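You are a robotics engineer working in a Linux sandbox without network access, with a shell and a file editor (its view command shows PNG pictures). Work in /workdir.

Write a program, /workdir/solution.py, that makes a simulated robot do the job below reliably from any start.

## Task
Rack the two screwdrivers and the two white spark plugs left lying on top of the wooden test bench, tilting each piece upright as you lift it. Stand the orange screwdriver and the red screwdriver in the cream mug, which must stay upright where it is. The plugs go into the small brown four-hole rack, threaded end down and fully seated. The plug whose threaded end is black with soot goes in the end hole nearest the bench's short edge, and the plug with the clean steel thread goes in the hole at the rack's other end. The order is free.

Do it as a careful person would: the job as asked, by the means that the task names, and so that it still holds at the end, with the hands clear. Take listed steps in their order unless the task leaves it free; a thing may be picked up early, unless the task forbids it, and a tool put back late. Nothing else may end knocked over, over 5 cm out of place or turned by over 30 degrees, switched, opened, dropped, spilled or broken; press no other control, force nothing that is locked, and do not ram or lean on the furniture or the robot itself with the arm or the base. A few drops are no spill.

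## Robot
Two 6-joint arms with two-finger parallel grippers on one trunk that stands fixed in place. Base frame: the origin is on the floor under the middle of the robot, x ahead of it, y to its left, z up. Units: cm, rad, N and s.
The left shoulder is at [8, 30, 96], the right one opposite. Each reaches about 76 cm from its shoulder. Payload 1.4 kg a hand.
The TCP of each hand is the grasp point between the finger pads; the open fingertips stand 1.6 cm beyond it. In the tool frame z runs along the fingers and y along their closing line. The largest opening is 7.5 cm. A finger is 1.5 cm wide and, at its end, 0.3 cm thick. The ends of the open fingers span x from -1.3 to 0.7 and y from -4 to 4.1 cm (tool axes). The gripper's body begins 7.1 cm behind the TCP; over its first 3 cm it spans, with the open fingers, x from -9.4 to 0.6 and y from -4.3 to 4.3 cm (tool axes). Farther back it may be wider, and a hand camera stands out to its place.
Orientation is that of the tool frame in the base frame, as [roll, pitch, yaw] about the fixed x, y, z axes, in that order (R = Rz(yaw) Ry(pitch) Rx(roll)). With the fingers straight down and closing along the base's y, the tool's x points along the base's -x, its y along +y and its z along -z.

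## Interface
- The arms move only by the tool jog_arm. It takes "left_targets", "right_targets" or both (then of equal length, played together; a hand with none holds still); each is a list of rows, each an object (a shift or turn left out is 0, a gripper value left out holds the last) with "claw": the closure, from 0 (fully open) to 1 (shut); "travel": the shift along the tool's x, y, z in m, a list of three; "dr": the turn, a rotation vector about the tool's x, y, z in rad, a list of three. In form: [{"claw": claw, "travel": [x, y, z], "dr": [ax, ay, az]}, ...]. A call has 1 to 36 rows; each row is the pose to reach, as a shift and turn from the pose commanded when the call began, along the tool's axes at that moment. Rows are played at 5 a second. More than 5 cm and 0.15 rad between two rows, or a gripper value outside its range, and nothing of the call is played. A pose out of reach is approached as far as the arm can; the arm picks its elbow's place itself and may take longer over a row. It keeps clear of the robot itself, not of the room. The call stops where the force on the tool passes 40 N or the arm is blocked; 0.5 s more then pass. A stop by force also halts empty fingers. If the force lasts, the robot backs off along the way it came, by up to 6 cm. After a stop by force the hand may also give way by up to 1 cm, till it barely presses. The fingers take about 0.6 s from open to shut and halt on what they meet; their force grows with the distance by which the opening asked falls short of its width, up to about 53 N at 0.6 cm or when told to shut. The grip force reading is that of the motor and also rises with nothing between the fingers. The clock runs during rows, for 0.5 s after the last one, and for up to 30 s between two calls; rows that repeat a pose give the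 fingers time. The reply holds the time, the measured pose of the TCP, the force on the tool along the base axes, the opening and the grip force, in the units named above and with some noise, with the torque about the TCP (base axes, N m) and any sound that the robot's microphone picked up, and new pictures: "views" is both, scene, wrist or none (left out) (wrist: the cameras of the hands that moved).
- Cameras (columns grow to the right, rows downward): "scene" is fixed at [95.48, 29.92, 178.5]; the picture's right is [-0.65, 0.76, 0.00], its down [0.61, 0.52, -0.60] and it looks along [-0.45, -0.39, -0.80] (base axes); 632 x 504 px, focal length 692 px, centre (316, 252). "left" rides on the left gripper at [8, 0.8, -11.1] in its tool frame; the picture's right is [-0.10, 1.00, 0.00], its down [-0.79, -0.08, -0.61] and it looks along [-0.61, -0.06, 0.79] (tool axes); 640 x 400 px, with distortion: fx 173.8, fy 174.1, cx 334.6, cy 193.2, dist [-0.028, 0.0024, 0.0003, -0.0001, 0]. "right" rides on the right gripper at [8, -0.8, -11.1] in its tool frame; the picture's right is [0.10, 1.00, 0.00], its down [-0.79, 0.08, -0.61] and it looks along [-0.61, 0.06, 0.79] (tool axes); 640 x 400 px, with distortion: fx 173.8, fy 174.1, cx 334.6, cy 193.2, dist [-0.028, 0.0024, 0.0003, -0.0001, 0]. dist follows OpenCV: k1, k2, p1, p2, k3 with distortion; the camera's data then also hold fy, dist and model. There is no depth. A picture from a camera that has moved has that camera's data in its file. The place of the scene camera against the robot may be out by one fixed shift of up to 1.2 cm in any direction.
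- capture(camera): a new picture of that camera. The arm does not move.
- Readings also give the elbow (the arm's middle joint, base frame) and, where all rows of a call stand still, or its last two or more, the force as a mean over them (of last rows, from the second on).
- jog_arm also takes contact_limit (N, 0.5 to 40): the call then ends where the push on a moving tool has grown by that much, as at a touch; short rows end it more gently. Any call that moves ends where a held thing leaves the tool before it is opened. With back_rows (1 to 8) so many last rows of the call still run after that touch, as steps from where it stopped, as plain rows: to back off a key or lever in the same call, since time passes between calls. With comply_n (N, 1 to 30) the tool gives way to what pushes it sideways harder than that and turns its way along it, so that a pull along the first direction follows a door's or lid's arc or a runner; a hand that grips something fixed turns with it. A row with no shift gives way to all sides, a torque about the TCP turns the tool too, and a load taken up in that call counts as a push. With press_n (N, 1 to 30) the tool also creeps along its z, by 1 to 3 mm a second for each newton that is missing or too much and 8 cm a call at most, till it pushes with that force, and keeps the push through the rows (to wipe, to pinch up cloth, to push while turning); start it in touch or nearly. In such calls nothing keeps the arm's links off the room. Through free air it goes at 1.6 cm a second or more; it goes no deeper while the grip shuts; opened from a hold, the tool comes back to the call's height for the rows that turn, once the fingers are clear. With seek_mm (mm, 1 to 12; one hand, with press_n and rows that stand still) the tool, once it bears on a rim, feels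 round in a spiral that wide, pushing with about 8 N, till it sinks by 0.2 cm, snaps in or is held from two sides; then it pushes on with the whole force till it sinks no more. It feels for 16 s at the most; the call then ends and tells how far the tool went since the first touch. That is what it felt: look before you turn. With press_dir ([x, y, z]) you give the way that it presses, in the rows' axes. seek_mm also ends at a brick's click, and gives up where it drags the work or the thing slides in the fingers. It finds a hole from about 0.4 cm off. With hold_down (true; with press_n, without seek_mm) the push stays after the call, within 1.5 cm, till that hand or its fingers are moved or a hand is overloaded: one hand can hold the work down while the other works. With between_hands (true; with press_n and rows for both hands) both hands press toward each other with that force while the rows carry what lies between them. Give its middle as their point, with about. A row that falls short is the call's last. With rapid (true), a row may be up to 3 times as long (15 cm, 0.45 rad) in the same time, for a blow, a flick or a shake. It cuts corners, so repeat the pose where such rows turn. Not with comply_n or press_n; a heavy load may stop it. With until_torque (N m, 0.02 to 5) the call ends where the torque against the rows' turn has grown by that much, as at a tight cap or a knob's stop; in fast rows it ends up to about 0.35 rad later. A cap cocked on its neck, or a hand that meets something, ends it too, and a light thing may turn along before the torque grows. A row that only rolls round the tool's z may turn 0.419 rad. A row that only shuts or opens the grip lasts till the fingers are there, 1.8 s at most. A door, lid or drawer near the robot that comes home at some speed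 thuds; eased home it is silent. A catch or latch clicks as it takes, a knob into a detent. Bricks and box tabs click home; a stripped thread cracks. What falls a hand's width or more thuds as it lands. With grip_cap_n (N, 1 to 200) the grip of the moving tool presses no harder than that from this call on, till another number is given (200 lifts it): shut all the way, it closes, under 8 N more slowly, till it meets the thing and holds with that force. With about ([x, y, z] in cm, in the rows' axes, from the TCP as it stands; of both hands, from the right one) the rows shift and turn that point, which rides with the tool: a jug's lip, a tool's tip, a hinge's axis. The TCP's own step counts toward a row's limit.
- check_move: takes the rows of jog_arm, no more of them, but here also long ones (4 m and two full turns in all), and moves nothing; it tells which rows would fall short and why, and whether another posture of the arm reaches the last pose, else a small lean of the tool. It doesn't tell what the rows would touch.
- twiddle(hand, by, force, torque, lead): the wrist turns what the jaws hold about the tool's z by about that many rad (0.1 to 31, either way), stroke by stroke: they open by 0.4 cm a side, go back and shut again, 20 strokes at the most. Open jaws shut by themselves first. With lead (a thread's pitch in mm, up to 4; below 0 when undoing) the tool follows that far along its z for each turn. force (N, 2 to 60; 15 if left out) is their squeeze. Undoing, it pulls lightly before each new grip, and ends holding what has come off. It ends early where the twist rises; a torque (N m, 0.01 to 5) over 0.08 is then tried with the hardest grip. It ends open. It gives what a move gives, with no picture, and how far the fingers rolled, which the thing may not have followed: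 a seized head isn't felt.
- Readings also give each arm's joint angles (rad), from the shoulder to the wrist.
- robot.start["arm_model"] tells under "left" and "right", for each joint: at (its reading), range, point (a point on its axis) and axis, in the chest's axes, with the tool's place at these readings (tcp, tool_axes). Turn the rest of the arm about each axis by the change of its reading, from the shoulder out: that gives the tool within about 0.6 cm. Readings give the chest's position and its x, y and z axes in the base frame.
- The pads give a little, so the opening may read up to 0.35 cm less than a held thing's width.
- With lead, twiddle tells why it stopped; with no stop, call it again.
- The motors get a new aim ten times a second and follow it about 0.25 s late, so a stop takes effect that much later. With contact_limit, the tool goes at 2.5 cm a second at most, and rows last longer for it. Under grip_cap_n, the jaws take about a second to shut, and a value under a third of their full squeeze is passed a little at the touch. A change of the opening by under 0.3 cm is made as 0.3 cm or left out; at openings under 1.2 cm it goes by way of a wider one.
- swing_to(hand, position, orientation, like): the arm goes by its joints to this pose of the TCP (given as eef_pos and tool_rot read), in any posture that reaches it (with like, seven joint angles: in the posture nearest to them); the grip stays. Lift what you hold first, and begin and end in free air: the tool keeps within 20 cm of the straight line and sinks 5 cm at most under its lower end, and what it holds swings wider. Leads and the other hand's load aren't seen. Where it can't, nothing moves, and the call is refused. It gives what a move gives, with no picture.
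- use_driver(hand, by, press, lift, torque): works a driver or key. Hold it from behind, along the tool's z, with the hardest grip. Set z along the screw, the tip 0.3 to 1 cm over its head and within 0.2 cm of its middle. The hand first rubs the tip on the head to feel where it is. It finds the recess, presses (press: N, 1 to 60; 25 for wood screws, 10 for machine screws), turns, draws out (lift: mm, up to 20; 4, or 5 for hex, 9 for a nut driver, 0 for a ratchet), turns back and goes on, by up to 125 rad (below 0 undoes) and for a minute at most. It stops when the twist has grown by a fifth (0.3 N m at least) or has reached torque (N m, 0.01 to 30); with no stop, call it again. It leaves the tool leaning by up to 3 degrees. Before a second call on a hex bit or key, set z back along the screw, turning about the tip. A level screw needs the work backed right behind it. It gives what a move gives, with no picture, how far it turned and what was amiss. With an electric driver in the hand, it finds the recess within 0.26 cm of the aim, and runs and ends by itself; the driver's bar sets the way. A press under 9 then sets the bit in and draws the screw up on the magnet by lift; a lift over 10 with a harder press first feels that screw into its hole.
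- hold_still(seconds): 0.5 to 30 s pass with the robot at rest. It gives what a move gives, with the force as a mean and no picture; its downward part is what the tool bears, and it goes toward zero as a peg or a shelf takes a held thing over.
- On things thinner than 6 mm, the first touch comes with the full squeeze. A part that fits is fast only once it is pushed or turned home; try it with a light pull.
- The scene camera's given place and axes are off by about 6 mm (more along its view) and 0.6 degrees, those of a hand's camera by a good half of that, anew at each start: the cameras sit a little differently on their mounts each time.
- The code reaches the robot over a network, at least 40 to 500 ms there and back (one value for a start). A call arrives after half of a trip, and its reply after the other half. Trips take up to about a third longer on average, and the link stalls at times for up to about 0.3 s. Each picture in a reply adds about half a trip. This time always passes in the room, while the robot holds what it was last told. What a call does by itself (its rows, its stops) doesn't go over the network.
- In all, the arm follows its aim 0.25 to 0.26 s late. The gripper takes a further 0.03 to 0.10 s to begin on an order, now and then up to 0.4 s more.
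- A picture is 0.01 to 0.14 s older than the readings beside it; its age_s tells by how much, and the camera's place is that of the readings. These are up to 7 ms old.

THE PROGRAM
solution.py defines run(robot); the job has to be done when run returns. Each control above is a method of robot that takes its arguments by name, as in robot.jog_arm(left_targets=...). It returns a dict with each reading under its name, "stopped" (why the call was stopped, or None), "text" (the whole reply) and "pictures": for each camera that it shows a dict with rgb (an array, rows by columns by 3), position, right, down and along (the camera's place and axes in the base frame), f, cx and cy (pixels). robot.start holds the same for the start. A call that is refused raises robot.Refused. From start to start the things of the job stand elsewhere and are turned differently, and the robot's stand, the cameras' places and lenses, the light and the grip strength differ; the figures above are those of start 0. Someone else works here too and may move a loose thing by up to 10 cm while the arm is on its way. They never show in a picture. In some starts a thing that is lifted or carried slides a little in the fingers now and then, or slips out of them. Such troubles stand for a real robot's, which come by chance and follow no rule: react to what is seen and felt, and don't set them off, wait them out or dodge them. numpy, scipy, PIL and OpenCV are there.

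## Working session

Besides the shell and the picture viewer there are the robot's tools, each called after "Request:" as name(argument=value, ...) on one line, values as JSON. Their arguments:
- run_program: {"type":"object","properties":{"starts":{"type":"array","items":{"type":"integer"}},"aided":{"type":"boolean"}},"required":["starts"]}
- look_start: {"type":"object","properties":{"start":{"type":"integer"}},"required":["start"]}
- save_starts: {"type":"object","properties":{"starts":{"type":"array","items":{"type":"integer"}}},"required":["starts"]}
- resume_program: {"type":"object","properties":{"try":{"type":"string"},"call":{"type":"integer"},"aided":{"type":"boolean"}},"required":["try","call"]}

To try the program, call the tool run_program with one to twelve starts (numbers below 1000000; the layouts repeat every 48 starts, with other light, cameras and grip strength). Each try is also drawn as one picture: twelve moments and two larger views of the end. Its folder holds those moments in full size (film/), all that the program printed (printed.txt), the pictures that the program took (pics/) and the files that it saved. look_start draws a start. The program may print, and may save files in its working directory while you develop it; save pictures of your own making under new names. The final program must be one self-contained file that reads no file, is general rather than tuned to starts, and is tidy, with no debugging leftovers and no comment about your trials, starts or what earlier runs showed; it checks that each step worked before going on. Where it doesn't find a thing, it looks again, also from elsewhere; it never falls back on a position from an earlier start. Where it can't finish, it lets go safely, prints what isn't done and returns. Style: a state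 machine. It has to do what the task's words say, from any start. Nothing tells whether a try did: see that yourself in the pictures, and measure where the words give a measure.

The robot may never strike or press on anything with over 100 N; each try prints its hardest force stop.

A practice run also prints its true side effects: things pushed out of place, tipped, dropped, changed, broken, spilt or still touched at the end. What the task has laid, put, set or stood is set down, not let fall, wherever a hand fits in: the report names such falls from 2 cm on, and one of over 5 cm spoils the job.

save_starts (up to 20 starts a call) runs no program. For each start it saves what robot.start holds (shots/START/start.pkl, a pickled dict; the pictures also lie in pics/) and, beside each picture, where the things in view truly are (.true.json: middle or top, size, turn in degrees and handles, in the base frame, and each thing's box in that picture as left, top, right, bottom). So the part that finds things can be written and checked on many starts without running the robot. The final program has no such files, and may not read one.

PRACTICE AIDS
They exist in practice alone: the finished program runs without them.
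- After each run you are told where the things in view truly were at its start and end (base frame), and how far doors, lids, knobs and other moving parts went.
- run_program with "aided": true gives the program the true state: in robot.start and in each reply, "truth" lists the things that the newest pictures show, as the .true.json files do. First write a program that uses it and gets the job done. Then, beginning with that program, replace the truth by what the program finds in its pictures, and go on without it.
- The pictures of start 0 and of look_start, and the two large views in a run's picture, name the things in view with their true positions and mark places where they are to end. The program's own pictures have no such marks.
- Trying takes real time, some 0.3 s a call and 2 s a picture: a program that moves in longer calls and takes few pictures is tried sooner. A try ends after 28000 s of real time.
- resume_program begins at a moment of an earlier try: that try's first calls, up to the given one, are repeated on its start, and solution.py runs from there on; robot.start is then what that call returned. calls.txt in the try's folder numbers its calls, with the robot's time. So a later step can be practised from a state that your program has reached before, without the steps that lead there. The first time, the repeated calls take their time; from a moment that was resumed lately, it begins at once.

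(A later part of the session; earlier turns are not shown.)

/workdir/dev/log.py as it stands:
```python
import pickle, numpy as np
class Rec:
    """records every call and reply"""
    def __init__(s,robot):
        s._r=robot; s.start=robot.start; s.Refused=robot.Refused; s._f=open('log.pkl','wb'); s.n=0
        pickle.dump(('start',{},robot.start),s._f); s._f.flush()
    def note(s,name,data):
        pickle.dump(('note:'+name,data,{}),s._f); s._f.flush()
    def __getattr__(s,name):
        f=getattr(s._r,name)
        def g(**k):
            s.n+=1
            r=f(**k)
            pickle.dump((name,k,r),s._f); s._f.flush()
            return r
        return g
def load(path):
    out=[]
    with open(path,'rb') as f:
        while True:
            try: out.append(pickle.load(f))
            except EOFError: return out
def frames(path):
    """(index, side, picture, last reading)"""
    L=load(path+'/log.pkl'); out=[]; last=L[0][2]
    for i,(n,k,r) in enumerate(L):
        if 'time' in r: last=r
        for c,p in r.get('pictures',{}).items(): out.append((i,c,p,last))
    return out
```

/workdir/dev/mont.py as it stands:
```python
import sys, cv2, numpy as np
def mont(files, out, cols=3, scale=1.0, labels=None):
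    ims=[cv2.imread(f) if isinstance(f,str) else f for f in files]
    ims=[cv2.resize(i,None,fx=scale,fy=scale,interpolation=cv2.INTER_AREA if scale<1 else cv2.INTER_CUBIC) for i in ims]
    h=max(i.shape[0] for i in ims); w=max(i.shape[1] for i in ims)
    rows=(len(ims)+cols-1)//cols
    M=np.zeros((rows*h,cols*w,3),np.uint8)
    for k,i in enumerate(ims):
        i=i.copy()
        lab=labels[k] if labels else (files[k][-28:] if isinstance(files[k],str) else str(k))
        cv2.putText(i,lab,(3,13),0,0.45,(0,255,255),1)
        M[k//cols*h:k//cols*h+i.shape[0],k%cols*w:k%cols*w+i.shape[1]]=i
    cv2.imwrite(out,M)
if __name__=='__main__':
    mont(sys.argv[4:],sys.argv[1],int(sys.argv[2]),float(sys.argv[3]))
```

```bash
cd /workdir; cat dev/src/6_bench.py dev/src/5_arm.py
```

```text
# ----------------------------------------------------------------------------------------------
# Keeping track of the bench
# ----------------------------------------------------------------------------------------------

RACK_SEEN, MUG_SEEN = 0.4, 0.2
SOOT_SHADE = -0.68
MOST_TILT = np.radians(12)


def reversed_pose(kind, pose):
    """A lying piece's pose turned end for end about its coloured part."""
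    return lying(kind, carry(pose, kind.middle * UP[None])[0], heading(pose[:3, 2]))


def apart(piece, one, other):
    """How far the ends of a piece are apart in two poses."""
    ends = piece.kind.body[[0, -1], :3]
    return length(carry(one, ends) - carry(other, ends)).max()


class Bench:
    """What the pictures have told of the rack, the mug and the pieces."""

    def __init__(self):
        self.rack = self.rim = self.held = None
        self.handle = 0.0
        self.pieces = [Piece("orange screwdriver", SCREWDRIVER, DRIVERS[ORANGE]),
                       Piece("red screwdriver", SCREWDRIVER, DRIVERS[RED]),
                       Piece("clean plug", SPARK_PLUG, PLUG, hole=3), Piece("sooty plug", SPARK_PLUG, PLUG, hole=0)]

    def room(self, bare=False):
        loose = [piece for piece in self.pieces if piece.pose is not None and piece is not self.held]
        return Room(self.rack, self.rim, self.handle, [] if bare else loose)

    def cover(self, *looked_for):
        """Spheres over everything that stands on the bench or is held, but for these."""
        hitch = carry(self.rack, np.array([(*FIXTURES["hitch ball"][0], BENCH - SLEEVE_TOP)]))
        cover = {"hitch ball": balls(hitch + np.outer([2.5, 5.0, 8.0], UP), [2.2, 2.2, 2.9]),
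                 "rack": balls(carry(self.rack, HOLES) - 1.2 * UP, 1.6)}
        if self.rim is not None:
            lip = self.rim + 3.4 * level(np.arange(14) * np.pi / 7) - 0.5 * UP
            cover["mug"] = np.r_[balls(self.rim - np.outer([3.4, 6.0, 8.0], UP), [4.0, 4.0, 3.9]), balls(lip, 1.1),
                                 balls(handle_points(self.rim, self.handle), 1.2)]
        for piece in self.pieces:
            if piece.pose is not None and (piece.placed or piece is self.held):
                cover[piece.name] = piece.spheres(piece.pose)
        return np.concatenate([spheres for name, spheres in cover.items() if name not in looked_for])

    def hiding(self, views, *looked_for):
        return [view.behind(self.cover(*looked_for)) for view in views]

    def update(self, views, wanted):
        """Follow the mug, and the wanted pieces along with any that look the same."""
        self.follow_mug(views)
        for shape in dict.fromkeys(piece.shape for piece in wanted):
            pieces = [piece for piece in self.pieces if piece.shape is shape and piece is not self.held]
            self.follow_pieces(self.hiding(views, *[piece.name for piece in pieces]), pieces)

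    def find_rack(self, views):
        """The rack is screwed down, so it is measured once; all four holes have to show."""
        guesses = [search_rack(view) for view in views[:3]]
        guesses += [shifted(guesses[0], step * HOLE_PITCH * guesses[0][:3, 0]) for step in (-1, 1)]
        fits = [fit_rack(views, guess) for guess in guesses]
        rack, quality = max(fits, key=lambda found: found[1])
        note("rack", rack[:3, 3], [quality for _, quality in fits])  # dev
        if quality > RACK_SEEN:
            self.rack = rack

    def follow_mug(self, views):
        views = self.hiding(views, "mug")
        centres = GRID[::2, ::2].reshape(-1, 3) + MUG_HEIGHT * UP
        if self.rim is not None:
            centres = centres[length(centres - self.rim) < 13]
        empty = Room(self.rack, None, 0.0, [])
        foot = balls(centres - (MUG_HEIGHT - 1) * UP, 2.5)
        centres = centres[(empty.clearance(foot[:, None]) > 0) & (empty.inside_edges(centres) > 0)]
        fits = [fit_mug(views, search_mug(view, centres)) for view in views[:3]]
        if self.rim is not None:
            rim, quality = fit_mug(views, self.rim, 0.3)
            fits.append((rim, quality + 0.1))
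        rim, quality = max(fits, key=lambda found: found[1])
        note("mug", rim, [quality for _, quality in fits])  # dev
        if quality > MUG_SEEN:
            if self.rim is None or length(rim - self.rim) > 1.5:
                self.handle = handle_heading(views, rim)
                for piece in self.pieces:
                    if piece.placed and piece.hole is None:
                        piece.pose = shifted(piece.pose, rim - self.rim)
            self.rim = rim

    def spots(self, piece, view, height):
        """Free places at a height over the bench where the view shows a piece's colour."""
        empty = self.room(bare=True)
        spots = colour_spots(view, piece.shape.colour, BENCH + height, piece.kind.middle / 8)
        free = empty.clearance(balls(spots, 0.0)[:, None], ["rack"]) > -1.0
        return spots[free & (empty.inside_edges(spots) > -2)][:8]

    def lying_guesses(self, piece, view):
        """A few poses in which a piece may lie on the bench, each also turned end for end."""
        kind, spots = piece.kind, self.spots(piece, view, piece.kind.rest)
        spot, turn, along = combinations(np.arange(len(spots)), np.radians(np.arange(0, 360, 10)),
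                                         np.array([-0.15, 0.0, 0.15]) * kind.middle)
        poses = search(piece.shape, view, lying(kind, spots[spot] + along[:, None] * level(turn), turn), 3)
        return poses + [reversed_pose(kind, pose) for pose in poses]

    def seats(self):
        """A plug's pose in each of the rack's holes."""
        return frame(carry(self.rack, HOLES) - (SLEEVE_TOP - HOLE_FLOOR) * UP, UP, level(0.0))

    def standing_guesses(self, piece, view):
        """A few poses in which a plug may stand in the rack or on the bench, or a screwdriver lean in the mug."""
        if piece.hole is not None:
            feet = np.concatenate([self.spots(piece, view, height) - height * UP for height in (4.8, 5.6, 6.4)])
            feet = feet[self.room(bare=True).clearance(balls(feet, 0.0)[:, None]) > 0]
            return [*self.seats(), *search(piece.shape, view, frame(feet, UP, level(0.0)), 2)]
        if self.rim is None:
            return []
        place, back, aside = combinations(np.radians(np.arange(0, 360, 15)), [1.2, 2.8], [-1.5, 0.0, 1.5])
        tip = (self.rim - (MUG_HEIGHT - MUG_FLOOR) * UP - back[:, None] * level(place)
               + aside[:, None] * level(place + np.pi / 2))
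        return search(piece.shape, view, frame(tip, self.rim + 2.0 * level(place) - tip, level(place)), 2)

    def refine(self, piece, views, pose, slack=1.0):
        """Fit a piece that lies or stands; heights are only trusted to two or more views."""
        if is_lying(pose):
            pose, quality = fit(piece.shape, views, pose, piece.kind.middle, slack * np.array([0, 0.6, 0.7, 0.1, 0]))
            return pose, quality - 0.3 * ramp(self.room(bare=True).clearance(piece.spheres(pose)), -1.8, -2.6)
        if piece.hole is None:
            spread = slack * np.array([0.5, 0.5, 0.3 * (len(views) > 1), 0.1, 0.1])
            return fit(piece.shape, views, pose, piece.kind.middle, spread, in_sight=0.37)
        if pose[2, 3] < BENCH + 0.5:
            return fit(piece.shape, views, pose, 0.0, slack * np.array([0.6, 0.6, 0.0, 0.0, 0.0]))
        seat = min(self.seats(), key=lambda seat: apart(piece, seat, pose))
        pose, quality = fit(piece.shape, views, seat, 1.4, (0.1, 0.1, 0.0, 0.2, 0.2))
        likely = 0.25 * ramp(quality, 0.5, 0.7) * (pose[2, 2] > np.cos(MOST_TILT))
        return pose, quality + likely if shows_insulator(views, pose) else 0.0

    def follow_pieces(self, views, pieces):
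        """Find the pieces of one shape anew; one that no view can see is left where it was."""
        model, fits = pieces[0], []
        known = [piece.pose for piece in pieces if piece.pose is not None]
        for pose in known:
            pose, quality = self.refine(model, views, pose, 0.6)
            fits.append((pose, quality + 0.15 * (quality > model.kind.seen)))
        handled = any(piece.tries for piece in pieces)
        for view in views:
            for pose in (self.standing_guesses(model, view) if handled else []) + self.lying_guesses(model, view):
                if all(quality < 0.8 or apart(model, pose, fitted) > 2.0 for fitted, quality in fits):
                    fits.append(self.refine(model, views, pose))

        def overlaps(pose, others):
            """Whether every camera that sees this pose has one of the others in the same line of sight."""
            middle = carry(pose, model.kind.middle * UP[None])[0]
            eyes = [view.camera.eye for view in [view for view in views if view.clear(middle)] or views]
            bodies = np.concatenate([NOTHING] + [model.spheres(other) + [0, 0, 0, 0.4] for other in others])
            return not any(unblocked(eye, 2 * middle - eye, bodies) for eye in eyes)

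        found = []
        for pose, quality in sorted(fits, key=lambda found: -found[1]):
            if quality > model.kind.seen and not overlaps(pose, [other for other, _ in found]):
                found.append((pose, quality + 0.3 * overlaps(pose, known)))
        least = 0.0 if all(self.in_plain_sight(model, pose, views) for pose in known) else 0.8
        found = [pose for pose, quality in sorted(found, key=lambda found: -found[1]) if quality > least]
        note(model.shape.colour, [(np.round(pose[:3, 3], 1).tolist(), round(quality, 2)) for pose, quality in fits if quality > 0.4])  # dev
        self.assign(views, pieces, found[:len(pieces)])

    def assign(self, views, pieces, found):
        """Tell which piece is which, by the soot on the plugs' threads and by where each was."""
        shades = [self.shade(views, pose) if pieces[0].hole is not None else None for pose in found]
        note("shades", shades) if pieces[0].hole is not None else 0  # dev

        def doubt(piece, index):
            if index >= len(found):
                return 0.0
            expected = self.seats()[piece.hole or 0] if piece.pose is None else piece.pose
            moved = min(apart(piece, expected, found[index]), 15.0)
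            sootiness = 0.0 if shades[index] is None else SOOT_SHADE - shades[index]
            return moved / 40 + (sootiness if piece.hole else -sootiness)

        order = min(itertools.permutations(range(len(pieces))), key=lambda order: sum(map(doubt, pieces, order)))
        views = [view.behind(np.concatenate([NOTHING, *map(pieces[0].spheres, found)])) for view in views]
        for piece, index in zip(pieces, order):
            if index < len(found):
                piece.pose = found[index]
            elif piece.pose is not None and self.in_plain_sight(piece, piece.pose, views):
                piece.pose = None
            piece.placed = piece.pose is not None and not piece.in_the_way and self.is_home(piece)

    @staticmethod
    def in_plain_sight(piece, pose, views):
        return any(view.pixel_size(pose[:3, 3]) < 0.2 and piece.shape.visible(view, pose).sum() > 0.6 for view in views)

    @staticmethod
    def shade(views, pose):
        """A plug's thread shade in the view that shows it largest, or None."""
        shades = [thread_shade(view, pose) for view in sorted(views, key=lambda view: view.pixel_size(pose[:3, 3]))]
        return next((shade for shade in shades if shade is not None), None)

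    def is_home(self, piece):
        tip = piece.pose[:3, 3]
        if is_lying(piece.pose):
            return False
        if piece.hole is None:
            mouth = tip + piece.pose[:3, 2] * (self.rim[2] - tip[2]) / piece.pose[2, 2]
            return length(mouth - self.rim) < MUG_BORE and tip[2] < BENCH + MUG_FLOOR + 2.5
        seat = carry(self.rack, HOLES)[piece.hole]
        return length((tip - seat)[:2]) < SLEEVE_RADIUS and piece.pose[2, 2] > np.cos(MOST_TILT)


# ----------------------------------------------------------------------------------------------
# Moving an arm
# ----------------------------------------------------------------------------------------------

PARKED = np.array([-0.45, -0.3, 1.8, 1.2, np.pi / 2, 0.0])
# How far the command has to lead each joint against its friction, and how far it gives per N cm.
FRICTION = np.array([0.0035, 0.014, 0.005, 0.006, 0.005, 0.0045])
GIVE = np.array([1.3, 1.3, 1.5, 10.0, 10.0, 10.0]) * 1e-4
ROWS_PER_CALL, TURN_PER_ROW = 24, 0.12
LEAST_ELBOW = 0.52  # A straighter elbow makes the force reading unreliable.


class Stopped(Exception):
    """A move ended before it was through."""


class Arm:
    """One arm: its readings, what it was last told, and moves that allow for the joints' friction."""

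    def __init__(self, robot, side):
        self.robot, self.side = robot, side
        self.read(robot.start)
        self.aim, self.opening, self.weight = self.q, FULL_OPENING, 0.0
        self.friction, self.bias = FRICTION, np.zeros(6)

    def read(self, reply):
        self.q = np.delete(np.array(reply[self.side + "_joint angles"], float), 2)
        self.width = reply[self.side + "_grip_width"]

    def jog(self, rows, **options):
        reply = self.robot.jog_arm(**{self.side + "_targets": rows}, **options)
        self.read(reply)
        if reply["stopped"] or any("out of reach" in key for key in reply):
            self.aim = self.q
            raise Stopped(reply["stopped"] or "out of reach")
        return reply

    def pictures(self, views):
        """Pictures with the arm at rest."""
        reply = self.jog([{"travel": [0.0, 0.0, 0.0]}], views=views)
        return [Camera(name, picture) for name, picture in reply["pictures"].items()]

    def set_opening(self, *openings):
        self.opening = openings[-1]
        self.jog([{"claw": float(1 - opening / FULL_OPENING)} for opening in openings + 2 * openings[-1:]])

    def swing(self, q):
        """Go straight to a posture through free air, which also makes the command known again."""
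        tool = chain(self.side, q)[0]
        self.read(self.robot.swing_to(
            hand=self.side, position=tool[:3, 3].tolist(), like=np.insert(q, 2, 0.0).tolist(),
            orientation=Rotation.from_matrix(tool[:3, :3]).as_euler("xyz").tolist()))
        self.aim, self.bias = q, np.zeros(6)

    def command_for(self, q, drive):
        """The command that brings the readings to q; drive tells which way each joint comes."""
        tool, points, axes = chain(self.side, q)
        lever = dot(axes, np.cross(tool[:3, 3] - points, -UP))
        return q + drive * self.friction + self.bias - self.weight * lever * GIVE

    def between(self, start, end, pace):
        """Joint angles for the rows from one command to another, with pace cm a row at most."""
        tools = chain(self.side, np.linspace(start, end, 11))[0]
        travel = length(np.diff(tools[:, :3, 3], axis=0)).max()
        turn = length(rotvec_of(tools[1:, :3, :3] @ np.swapaxes(tools[:-1, :3, :3], 1, 2))).max()
        return list(np.linspace(start, end, 1 + int(np.ceil(10 * max(travel / pace, turn / TURN_PER_ROW) - 0.05)))[1:])

    def follow(self, corners, pace=4.0, free=True):
        """Take the readings through these joint angles; in free air, learn the friction from it."""
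        aims, q = [self.aim], self.q
        drive = np.zeros(6)
        for corner in corners:
            corner = folded(corner, LEAST_ELBOW)
            if np.abs(corner - q).max() > 1e-4:
                drive = np.clip((corner - q) / 0.003, -1, 1)
                aims += self.between(aims[-1], self.command_for(q, drive), 4.0)
                aims += self.between(aims[-1], self.command_for(corner, drive), pace)
                q = corner
        for first in range(1, len(aims), ROWS_PER_CALL):
            batch = np.array(aims[first:first + ROWS_PER_CALL])
            steps = np.linalg.inv(chain(self.side, self.aim)[0]) @ chain(self.side, batch)[0]
            rows = [{"travel": (step[:3, 3] / 100).tolist(), "dr": rotvec_of(step[:3, :3]).tolist()} for step in steps]
            self.jog(rows + rows[-1:])
            self.aim = batch[-1]
        if free:
            short = (q - self.q) * (np.abs(drive) == 1)
            self.bias = np.clip(self.bias + 0.35 * short, -0.02, 0.02)
            self.friction = np.clip(self.friction + 0.12 * short * drive, 0.4 * FRICTION, 2 * FRICTION)

    def settle(self, q, point, tolerance):
        """Correct the arm until a point in the tool frame is where these readings would put it."""
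        for _ in range(3):
            here, there = carry(chain(self.side, np.array([self.q, q]))[0], point[None])[:, 0]
            note("settle", there - here)  # dev
            if length(there - here) < tolerance:
                return
            self.follow([q], 1.0)
```

```bash
cd /workdir; cat dev/src/1_geometry.py; sed -n 1,120p dev/src/3_find.py
```

```text
"""Stand two screwdrivers in the mug and seat two spark plugs in their rack.

The joint readings are some degrees off, so the hand cameras first find their true pose against the
bench's wood grain, and a filter learns each arm's errors from that. Every piece is then looked at,
gripped, tilted upright and lowered into its place. A piece that no hand can both pick up and stand
up with one grip is first laid down where one can. Lengths are in cm, angles in rad, and poses are
4 x 4 matrices in the base frame.
"""
import copy
import itertools
from dataclasses import dataclass
from enum import Enum

import cv2
import numpy as np
from scipy.spatial.transform import Rotation

UP = np.array([0.0, 0.0, 1.0])
BENCH = 86.0
SIDES = ("right", "left")
NOTHING = np.zeros((0, 4))  # Solid things are lists of spheres: x, y, z and radius.


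# ----------------------------------------------------------------------------------------------
# Geometry
# ----------------------------------------------------------------------------------------------

def length(v):
    return np.linalg.norm(v, axis=-1)


def unit(v):
    return v / np.maximum(length(v), 1e-9)[..., None]


def dot(a, b):
    return (a * b).sum(-1)


def level(angle):
    """The horizontal unit vector with that heading."""
    return np.stack([np.cos(angle), np.sin(angle), np.zeros(np.shape(angle))], -1)


def heading(v):
    return np.arctan2(v[..., 1], v[..., 0])


def skew(v):
    return np.cross(np.eye(3), v)


def spin(axis, angle):
    """Rotation matrices about one coordinate axis."""
    i, j = (axis + 1) % 3, (axis + 2) % 3
    matrix = np.zeros(np.shape(angle) + (3, 3))
    matrix[..., axis, axis] = 1
    matrix[..., i, i] = matrix[..., j, j] = np.cos(angle)
    matrix[..., j, i] = np.sin(angle)
    matrix[..., i, j] = -np.sin(angle)
    return matrix


def turn_of(rotvec):
    return Rotation.from_rotvec(rotvec).as_matrix()


def rotvec_of(matrix):
    return Rotation.from_matrix(matrix).as_rotvec()


def pose_of(rotation, origin):
    pose = np.zeros(np.broadcast_shapes(np.shape(rotation)[:-2], np.shape(origin)[:-1]) + (4, 4))
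    pose[..., :3, :3], pose[..., :3, 3], pose[..., 3, 3] = rotation, origin, 1
    return pose


def frame(origin, z, x):
    """The pose with this z axis whose x axis is as near to x as can be."""
    z = unit(z)
    x = unit(x - z * dot(x, z)[..., None])
    return pose_of(np.stack(np.broadcast_arrays(x, np.cross(z, x), z), -1), origin)


def shifted(pose, shift):
    return pose_of(pose[..., :3, :3], pose[..., :3, 3] + shift)


def carry(pose, points):
    """Points given in a pose's frame, in the frame around it."""
    return points @ np.swapaxes(pose[..., :3, :3], -1, -2) + pose[..., None, :3, 3]


def combinations(*choices):
    """One flat array for each list of choices, together holding every combination."""
    return [grid.ravel() for grid in np.meshgrid(*choices, indexing="ij")]


def climb(score, start, spread, rounds=10, count=120):
    """Maximise a batched score by drawing ever closer around the best draws."""
    rng = np.random.default_rng(0)
    best, root = np.array(start, float), np.diag(np.array(spread, float))
    for _ in range(rounds):
        draws = best + rng.normal(size=(count, len(best))) @ root.T
        draws[0] = best
        elite = draws[np.argsort(-score(draws))[:count // 8]]
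        scatter = (elite - best).T @ (elite - best) / len(elite)
        root = np.linalg.cholesky(0.8 * scatter + 0.15 * root @ root.T)
        best = elite.mean(0)
    return best, float(score(best[None])[0])


# ----------------------------------------------------------------------------------------------
# Arm kinematics
# ----------------------------------------------------------------------------------------------

MIRROR = {"right": 1, "left": -1}
ARM_BASE = {"right": np.array([6.0, -30.0, 96.0]), "left": np.array([6.0, 30.0, 96.0])}
SHOULDER, UPPER_ARM, FOREARM, ELBOW_BEND, WRIST_LINK = 2.0, 26.4, 25.224, 0.2402, 7.4
WRIST_TO_TCP = np.array([4.4, 0.0, 16.64])
JOINT_LOW = np.array([-2.583, -1.536, 0.035, -1.536, 0.035, -2.059])
JOINT_HIGH = np.array([3.019, 2.059, 3.054, 1.536, 3.107, 2.059])
FULL_OPENING, REACH = 7.5, 78.5


def chain(side, q):
    """The tool pose for joint angles, with a point on each joint's axis and its direction."""
    m = MIRROR[side]
    q = np.moveaxis(np.asarray(q, float), -1, 0)
    swivel = spin(2, m * q[0])
    shoulder = ARM_BASE[side] + SHOULDER * swivel[..., 0]
    elbow = shoulder + UPPER_ARM * (swivel @ spin(1, q[1]))[..., 2]
    knuckle = elbow + FOREARM * (swivel @ spin(1, q[1] + q[2] - ELBOW_BEND))[..., 2]
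    link = swivel @ spin(1, q[1] + q[2] + q[3])
    wrist = knuckle + WRIST_LINK * link[..., 2]
    tool = link @ spin(0, m * (q[4] - np.pi / 2)) @ spin(2, m * q[5])
    base = np.broadcast_to(ARM_BASE[side], wrist.shape)
    pitch = swivel[..., 1]
    points = np.stack([base, shoulder, elbow, knuckle, wrist, wrist], -2)
    axes = np.stack([m * swivel[..., 2], pitch, pitch, pitch, m * link[..., 0], m * tool[..., 2]], -2)
    return pose_of(tool, wrist + tool @ WRIST_TO_TCP), points, axes


def solve(side, pose):
    """Elbow-up joint angles for tool poses; out of reach, the elbow comes out straight."""
    m = MIRROR[side]
    wrist = pose[..., :3, 3] - pose[..., :3, :3] @ WRIST_TO_TCP - ARM_BASE[side]
    swivel = heading(wrist)
    tool = spin(2, -swivel) @ pose[..., :3, :3]
    pitch = (np.arctan2(tool[..., 0, 2], tool[..., 2, 2]) + np.pi / 4) % (2 * np.pi) - np.pi / 4
    hand = spin(1, -pitch) @ tool
    out = length(wrist[..., :2]) - SHOULDER - WRIST_LINK * np.sin(pitch)
    rise = wrist[..., 2] - WRIST_LINK * np.cos(pitch)
    span = (out ** 2 + rise ** 2 - UPPER_ARM ** 2 - FOREARM ** 2) / (2 * UPPER_ARM * FOREARM)
    fold = np.arccos(np.clip(span, -1, 1))
    shoulder = np.arctan2(out, rise) - np.arctan2(FOREARM * np.sin(fold), UPPER_ARM + FOREARM * np.cos(fold))
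    elbow = fold + ELBOW_BEND
    swing = np.pi / 2 - m * np.arcsin(np.clip(tool[..., 1, 2], -1, 1))
    roll = m * np.arctan2(-hand[..., 0, 1], hand[..., 0, 0])
    return np.stack([m * swivel, shoulder, elbow, pitch - shoulder - elbow, swing, roll], -1)


def joint_margin(q):
    """How far the joints are from their stops and the elbow from being straight."""
    stops = np.minimum(q - JOINT_LOW, JOINT_HIGH - q).min(-1)
    return np.minimum(stops, 0.5 * (q[..., 2] - ELBOW_BEND - 0.16))


def folded(q, least):
    """A posture with the wrist drawn in until the elbow is bent at least that much."""
    return q + max(least - q[2], 0.0) * np.array([0.0, -0.49, 1.0, -0.51, 0.0, 0.0])


def joint_load(side, q):
    """The weight's torque on each joint, as a share of the most that joint bears."""
    tool, points, axes = chain(side, q)
    hand = carry(tool, np.array([[-4.2, 0.0, -9.0]]))
    masses = np.concatenate([points[..., 2:5, :], hand], -2)
    weights = np.array([1.05, 0.85, 0.4, 0.7]) * (np.arange(4) >= np.arange(6)[:, None] - 2)
    moment = weights @ masses - weights.sum(1)[:, None] * points
    return dot(axes, np.cross(moment, -UP)) / np.array([1.0, 100.0, 60.0, 15.0, 10.0, 10.0])


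# ----------------------------------------------------------------------------------------------
# Finding things in pictures
# ----------------------------------------------------------------------------------------------

RED, ORANGE, WHITE, METAL, CREAM = range(5)


def ramp(value, none, full):
    return np.clip((value - none) / (full - none), 0, 1)


def wood_colour(cameras):
    """The bench top's colour as this camera renders it, from pictures whose pose is known."""
    middle = GRID[75:225:3, 150:350:3]
    colours = np.concatenate([sample(camera.rgb, camera.project(middle))[camera.shows(middle)]
                              for camera in cameras])
    return np.median(colours, 0)


class View:
    """A placed camera's picture, read against the wood's colour, and the spheres that may block it."""

    def __init__(self, camera, wood):
        self.camera, self.blockers = camera, NOTHING
        self.shade = (camera.rgb / wood.mean()).astype(np.float32)
        self.light = np.log(self.shade.mean(2) + 0.1)
        red, green, blue = np.moveaxis(np.log((blur(camera.rgb, 0.6) + 8) / (wood + 8)), -1, 0)
        warm, yellow = red - green, green - blue
        pale = -(warm + yellow) / np.log((wood[0] + 8) / (wood[2] + 8))
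        self.looks = np.dstack([
            ramp(warm, 0.2, 0.5) * ramp(yellow, 0.05, -0.1),
            ramp(warm, 0.08, 0.24) * ramp(yellow, -0.06, 0.08) * ramp(red, -0.7, -0.3),
            ramp(pale, 0.3, 0.6) * ramp(blue, 0.35, 0.8),
            ramp(pale, 0.15, 0.55),
            ramp(warm, -0.04, -0.14) * ramp(blue, -0.4, 0.1)]).astype(np.float32)

    def behind(self, spheres):
        """This view with more in the way; what lies right at the camera is the camera itself."""
        view = copy.copy(self)
        view.blockers = np.r_[self.blockers, spheres[length(spheres[:, :3] - self.camera.eye) > spheres[:, 3] + 3.5]]
        return view

    def pixel_size(self, points):
        return length(points - self.camera.eye) / self.camera.focal[0]

    def clear(self, points):
        """Which of these points the camera can see."""
        return self.camera.frames(points) & unblocked(self.camera.eye, points, self.blockers)


class Shape:
    """A round thing along z from its lower end: parts of (from, to, radius, radius, look, weight)."""

    def __init__(self, parts, step):
        self.parts, self.colour = parts, max(parts, key=lambda part: part[5])[4]
        limbs, ends = [], []
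        for i, (low, high, first, last, look, weight) in enumerate(parts):
            count = max(2, round((high - low) / step))
            for share, side in itertools.product((np.arange(count) + 0.5) / count, (-1, 1)):
                radius = first + share * (last - first)
                limbs.append((low + share * (high - low), radius, radius, side * np.pi / 2, 0, look, weight, i))
            below = parts[i - 1][3] if i else 0
            above = parts[i + 1][2] if i + 1 < len(parts) else 0
            for height, radius, other, outward in ((low, first, below, -1), (high, last, above, 1)):
                for angle in (-0.6, 0, 0.6) if other < radius or look == WHITE else ():
                    ends.append((height, radius, other, angle, outward, look, weight, i))
        columns = np.array(limbs + ends).T
        self.height, self.radius, self.other, self.angle, self.outward, look, self.weight, part = columns
        self.look, self.in_part = look.astype(int), part == np.arange(len(parts))[:, None]

    def outline(self, poses, eye):
        """Points on the edges that an eye sees, and the directions that lead out of each part there."""
        axis = poses[:, None, :3, 2]
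        centres = poses[:, None, :3, 3] + self.height[:, None] * axis
        toward = unit(eye - centres)
        tilt = dot(toward, axis)
        side = unit(np.cross(axis, toward))
        facing = tilt * self.outward > 0
        radius = np.where(facing, self.radius, np.maximum(self.radius, self.other))
        front = np.where(facing & (self.other == 0), -1, 1) * np.cos(self.angle)
        points = centres + radius[..., None] * (front[..., None] * np.cross(side, axis)
                                                + np.sin(self.angle)[:, None] * side)
        lengthwise = self.outward[:, None] * unit(axis - tilt[..., None] * toward)
        return points, np.where(self.outward[:, None] == 0, np.sign(self.angle)[:, None] * side, lengthwise)

    def evidence(self, view, poses, reach):
        """For each pose and edge point: how the looks change across it, and how sharp an edge it is."""
        points, normals = self.outline(poses, view.camera.eye)
        reach = np.maximum(reach, 1.1 * view.pixel_size(points))
        inner = view.camera.project(points - normals * np.minimum(reach, self.radius)[..., None])
        outer = view.camera.project(points + normals * reach[..., None])
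        looks = (sample(view.looks, inner) - sample(view.looks, outer))[:, np.arange(len(self.look)), self.look]
        return looks, np.log1p(length(sample(view.shade, inner) - sample(view.shade, outer)) / 0.2)

    def visible(self, view, pose):
        """The edge points' shares of the whole outline, 0 for those that are hidden."""
        return self.weight / self.weight.sum() * view.clear(self.outline(pose[None], view.camera.eye)[0][0])

    def quality(self, view, pose, seen):
        """How well all the parts stand out: about 1 for the thing itself; what is hidden counts as 0.6."""
        clues = self.evidence(view, pose[None], 0.3)[0][0] + 0.4 * self.evidence(view, pose[None], 0.0)[1][0]
        shares = self.in_part @ seen
        parts = self.in_part @ (seen * clues) / np.maximum(shares, 1e-6)
        return 0.6 * np.exp(np.log(np.maximum(parts, 0.05) / 0.6) @ shares)


PLUG = Shape([(0.1, 2.0, 0.69, 0.69, METAL, 1.0), (2.0, 3.0, 0.95, 0.95, METAL, 1.0),
              (3.0, 4.0, 1.15, 1.15, METAL, 0.6), (4.0, 7.3, 0.69, 0.48, WHITE, 1.3),
              (7.3, 8.25, 0.26, 0.26, METAL, 0.5)], 0.5)
DRIVERS = {look: Shape([(0.0, 6.8, 0.25, 0.3, METAL, 0.9), (6.8, 16.75, 1.4, 1.4, look, 1.0)], 1.1)
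           for look in (RED, ORANGE)}
MUG_RADIUS, MUG_HEIGHT, MUG_BORE, MUG_FLOOR = 3.9, 9.5, 3.5, 1.0
HANDLE_ARC = np.array([(5.2, -1.5), (6.3, -2.1), (7.1, -3.3), (7.2, -4.6), (6.8, -5.9), (5.8, -6.8)])


def varied(pose, pivot, steps):
    """A thing's pose after shifts along its own axes and tilts about a point on its z axis."""
    turns = turn_of(np.c_[steps[:, 3:], np.zeros(len(steps))])
    return pose @ pose_of(turns, steps[:, :3] + pivot * (UP - turns[..., 2]))
```

```bash
cd /workdir; ls runs/018_start38/pics | grep -v json | tr '\n' ' '; cat dev/an.py | head -80; cat dev/build.py
```

```text
000_left.png 000_right.png 000_scene.png 004_scene.png 006_right.png 009_right.png 013_right.png 016_right.png 018_right.png 023_left.png 025_left.png 030_left.png 033_left.png 035_left.png 038_scene.png 042_right.png 042_scene.png 044_right.png 044_scene.png 050_right.png 050_scene.png 054_right.png 054_scene.png 056_right.png 056_scene.png 064_right.png 064_scene.png 068_scene.png 071_right.png 071_scene.png 073_right.png 073_scene.png 082_scene.png 085_right.png 085_scene.png 087_right.png 087_scene.png 091_right.png 091_scene.png 093_right.png 093_scene.png 095_right.png 095_scene.png 105_right.png 105_scene.png 108_scene.png 111_left.png 111_scene.png 113_left.png 113_scene.png 117_left.png 117_scene.png 123_scene.png 126_left.png 126_scene.png 128_left.png 128_scene.png 133_left.png 133_scene.png 136_left.png 136_scene.png 138_left.png 138_scene.png 140_left.png 140_scene.png 142_left.png 142_scene.png 144_left.png 144_scene.png 146_left.png 146_scene.png 148_left.png 148_scene.png 150_left.png 150_scene.png 152_left.png 152_scene.png 154_left.png 154_scene.png 156_left.png 156_scene.png 158_left.png 158_scene.png 160_left.png 160_scene.png 162_left.png 162_scene.png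 170_left.png 170_scene.png 173_scene.png 176_right.png 176_scene.png 178_right.png 178_scene.png 182_right.png 182_scene.png 185_right.png 185_scene.png 188_right.png 188_scene.png 195_right.png 195_scene.png 198_scene.png 201_right.png 201_scene.png 203_right.png 203_scene.png 207_right.png 207_scene.png 209_right.png 209_scene.png 211_right.png 211_scene.png 218_right.png 218_scene.png 221_scene.png 225_left.png 225_scene.png 227_left.png 227_scene.png 231_left.png 231_scene.png 234_left.png 234_scene.png 237_left.png 237_scene.png 245_left.png 245_scene.png 248_scene.png 250_right.png 250_scene.png 253_scene.png import sys,glob,os,cv2,numpy as np,pickle
sys.path.insert(0,'/workdir/dev')
import build
from sol import *
from log import load
from mont import mont
np.set_printoptions(suppress=True,linewidth=200,precision=2,legacy='1.25')
def rundir(r): return sorted(glob.glob('/workdir/runs/*%s'%r))[-1]
def states(r):
    """call number -> (state note, last reply)"""
    L=load(rundir(r)+'/log.pkl'); n=0; out={}; calls={}
    for name,a,rep in L[1:]:
        if name=='note:state': out[n]=(a,last)
        elif not name.startswith('note'): n+=1; last=rep; calls[n]=(name,a,rep)
    return out,calls
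def cams(st,rep):
    return [Camera(n,rep['pictures'][n]).at(p) for n,p,_ in st['views'] if n in rep.get('pictures',{})]
def crops(r,ns,piece=None,size=240,span=14,raw=False):
    S,_=states(r); ims=[];lab=[]
    for n in ns:
        st,rep=S[n]; name=piece or st['held']; pose=[p for k,p,_ in st['pieces'] if k.startswith(name)][0]
        mid=carry(pose,np.array([[0,0,4. if 'screw' not in [k for k,_,_ in st['pieces'] if k.startswith(name)][0] else 9.]]))[0]
        for c in cams(st,rep):
            px=c.project(mid); half=span/2*c.focal[0]/((mid-c.eye)@c.pose[:3,2])
            if raw: im=np.ascontiguousarray(c.rgb[...,::-1].astype(np.uint8)); k=1
            else: im=cv2.imread(rundir(r)+'/snap/%03d_%s.jpg'%(n,c.name)); k=2
            U,V=np.meshgrid(np.linspace(-half,half,size),np.linspace(-half,half,size))
            ims.append(cv2.remap(im,((np.dstack([U,V])+px)*k+(k-1)/2).astype(np.float32),None,cv2.INTER_CUBIC)); lab.append('%d %s'%(n,c.name))
    return ims,lab
def vs_truth(r,ns=None,key='plug'):
    S,_=states(r)
    for n,(st,rep) in S.items():
        if ns and n not in ns: continue
        T=rep.get('truth',[])
        for k,p,pl in st['pieces']:
            if p is None or (st['held']!=k and not ns) or key not in k: continue
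            c=carry(p,np.array([[0,0,4.1 if 'plug' in k else 8.5]]))[0]
            t=[t for t in T if 'centre' in t and ({'cle':'spare','soo':'fouled'}.get(k[:3],'screwdriver')) in t['name']]
            if t:
                t=min(t,key=lambda t:length(np.array(t['centre'])-c)); print(n,k[:6],'mine',c,'tilt %.0f'%np.degrees(np.arccos(p[2,2])),'| true-mine',np.array(t['centre'])-c,'tilt',t.get('tilt'),'size',t['size'],t.get('foot_top_z'))
import glob,sys,re
def source(dev=True):
    t=''.join(open(f).read() for f in sorted(glob.glob('/workdir/dev/src/[0-9]_*.py')))
    if not dev: t=''.join(l for l in t.splitlines(True) if not l.rstrip().endswith('# dev'))
    return t.rstrip()+'\n'
open('/workdir/dev/sol.py','w').write(source())
if __name__=='__main__':
    mode=sys.argv[1] if len(sys.argv)>1 else 'none'
    if mode=='final': open('/workdir/solution.py','w').write(source(False))
    elif mode!='none': open('/workdir/solution.py','w').write(source()+'\n\n'+open(f'/workdir/dev/shim_{mode}.py').read())
```

```bash
cd /workdir/dev; cat mont.py; python - <<'E'
import cv2,numpy as np
from mont import mont
d='/workdir/runs/018_start38/pics/'
ims=[];lab=[]
for n in (117,126,128,133,136,138,140,142,144,146,148,150,152,154,156,158,160,162,170):
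    a=cv2.imread(d+'%03d_left.png'%n)[60:330,200:470]
    ims.append(cv2.resize(a,(250,250)));lab.append('%d left'%n)
ims.append(cv2.resize(cv2.imread(d+'173_scene.png')[170:400,80:310],(250,250)));lab.append('173')
rows=[np.hstack([cv2.putText(i.copy(),l,(3,15),0,0.5,(0,255,0),1) for i,l in zip(ims[k:k+5],lab[k:k+5])]) for k in range(0,20,5)]
cv2.imwrite('m1.png',np.vstack(rows))
E
```

```text
import sys, cv2, numpy as np
def mont(files, out, cols=3, scale=1.0, labels=None):
    ims=[cv2.imread(f) if isinstance(f,str) else f for f in files]
    ims=[cv2.resize(i,None,fx=scale,fy=scale,interpolation=cv2.INTER_AREA if scale<1 else cv2.INTER_CUBIC) for i in ims]
    h=max(i.shape[0] for i in ims); w=max(i.shape[1] for i in ims)
    rows=(len(ims)+cols-1)//cols
    M=np.zeros((rows*h,cols*w,3),np.uint8)
    for k,i in enumerate(ims):
        i=i.copy()
        lab=labels[k] if labels else (files[k][-28:] if isinstance(files[k],str) else str(k))
        cv2.putText(i,lab,(3,13),0,0.45,(0,255,255),1)
        M[k//cols*h:k//cols*h+i.shape[0],k%cols*w:k%cols*w+i.shape[1]]=i
    cv2.imwrite(out,M)
if __name__=='__main__':
    mont(sys.argv[4:],sys.argv[1],int(sys.argv[2]),float(sys.argv[3]))
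```

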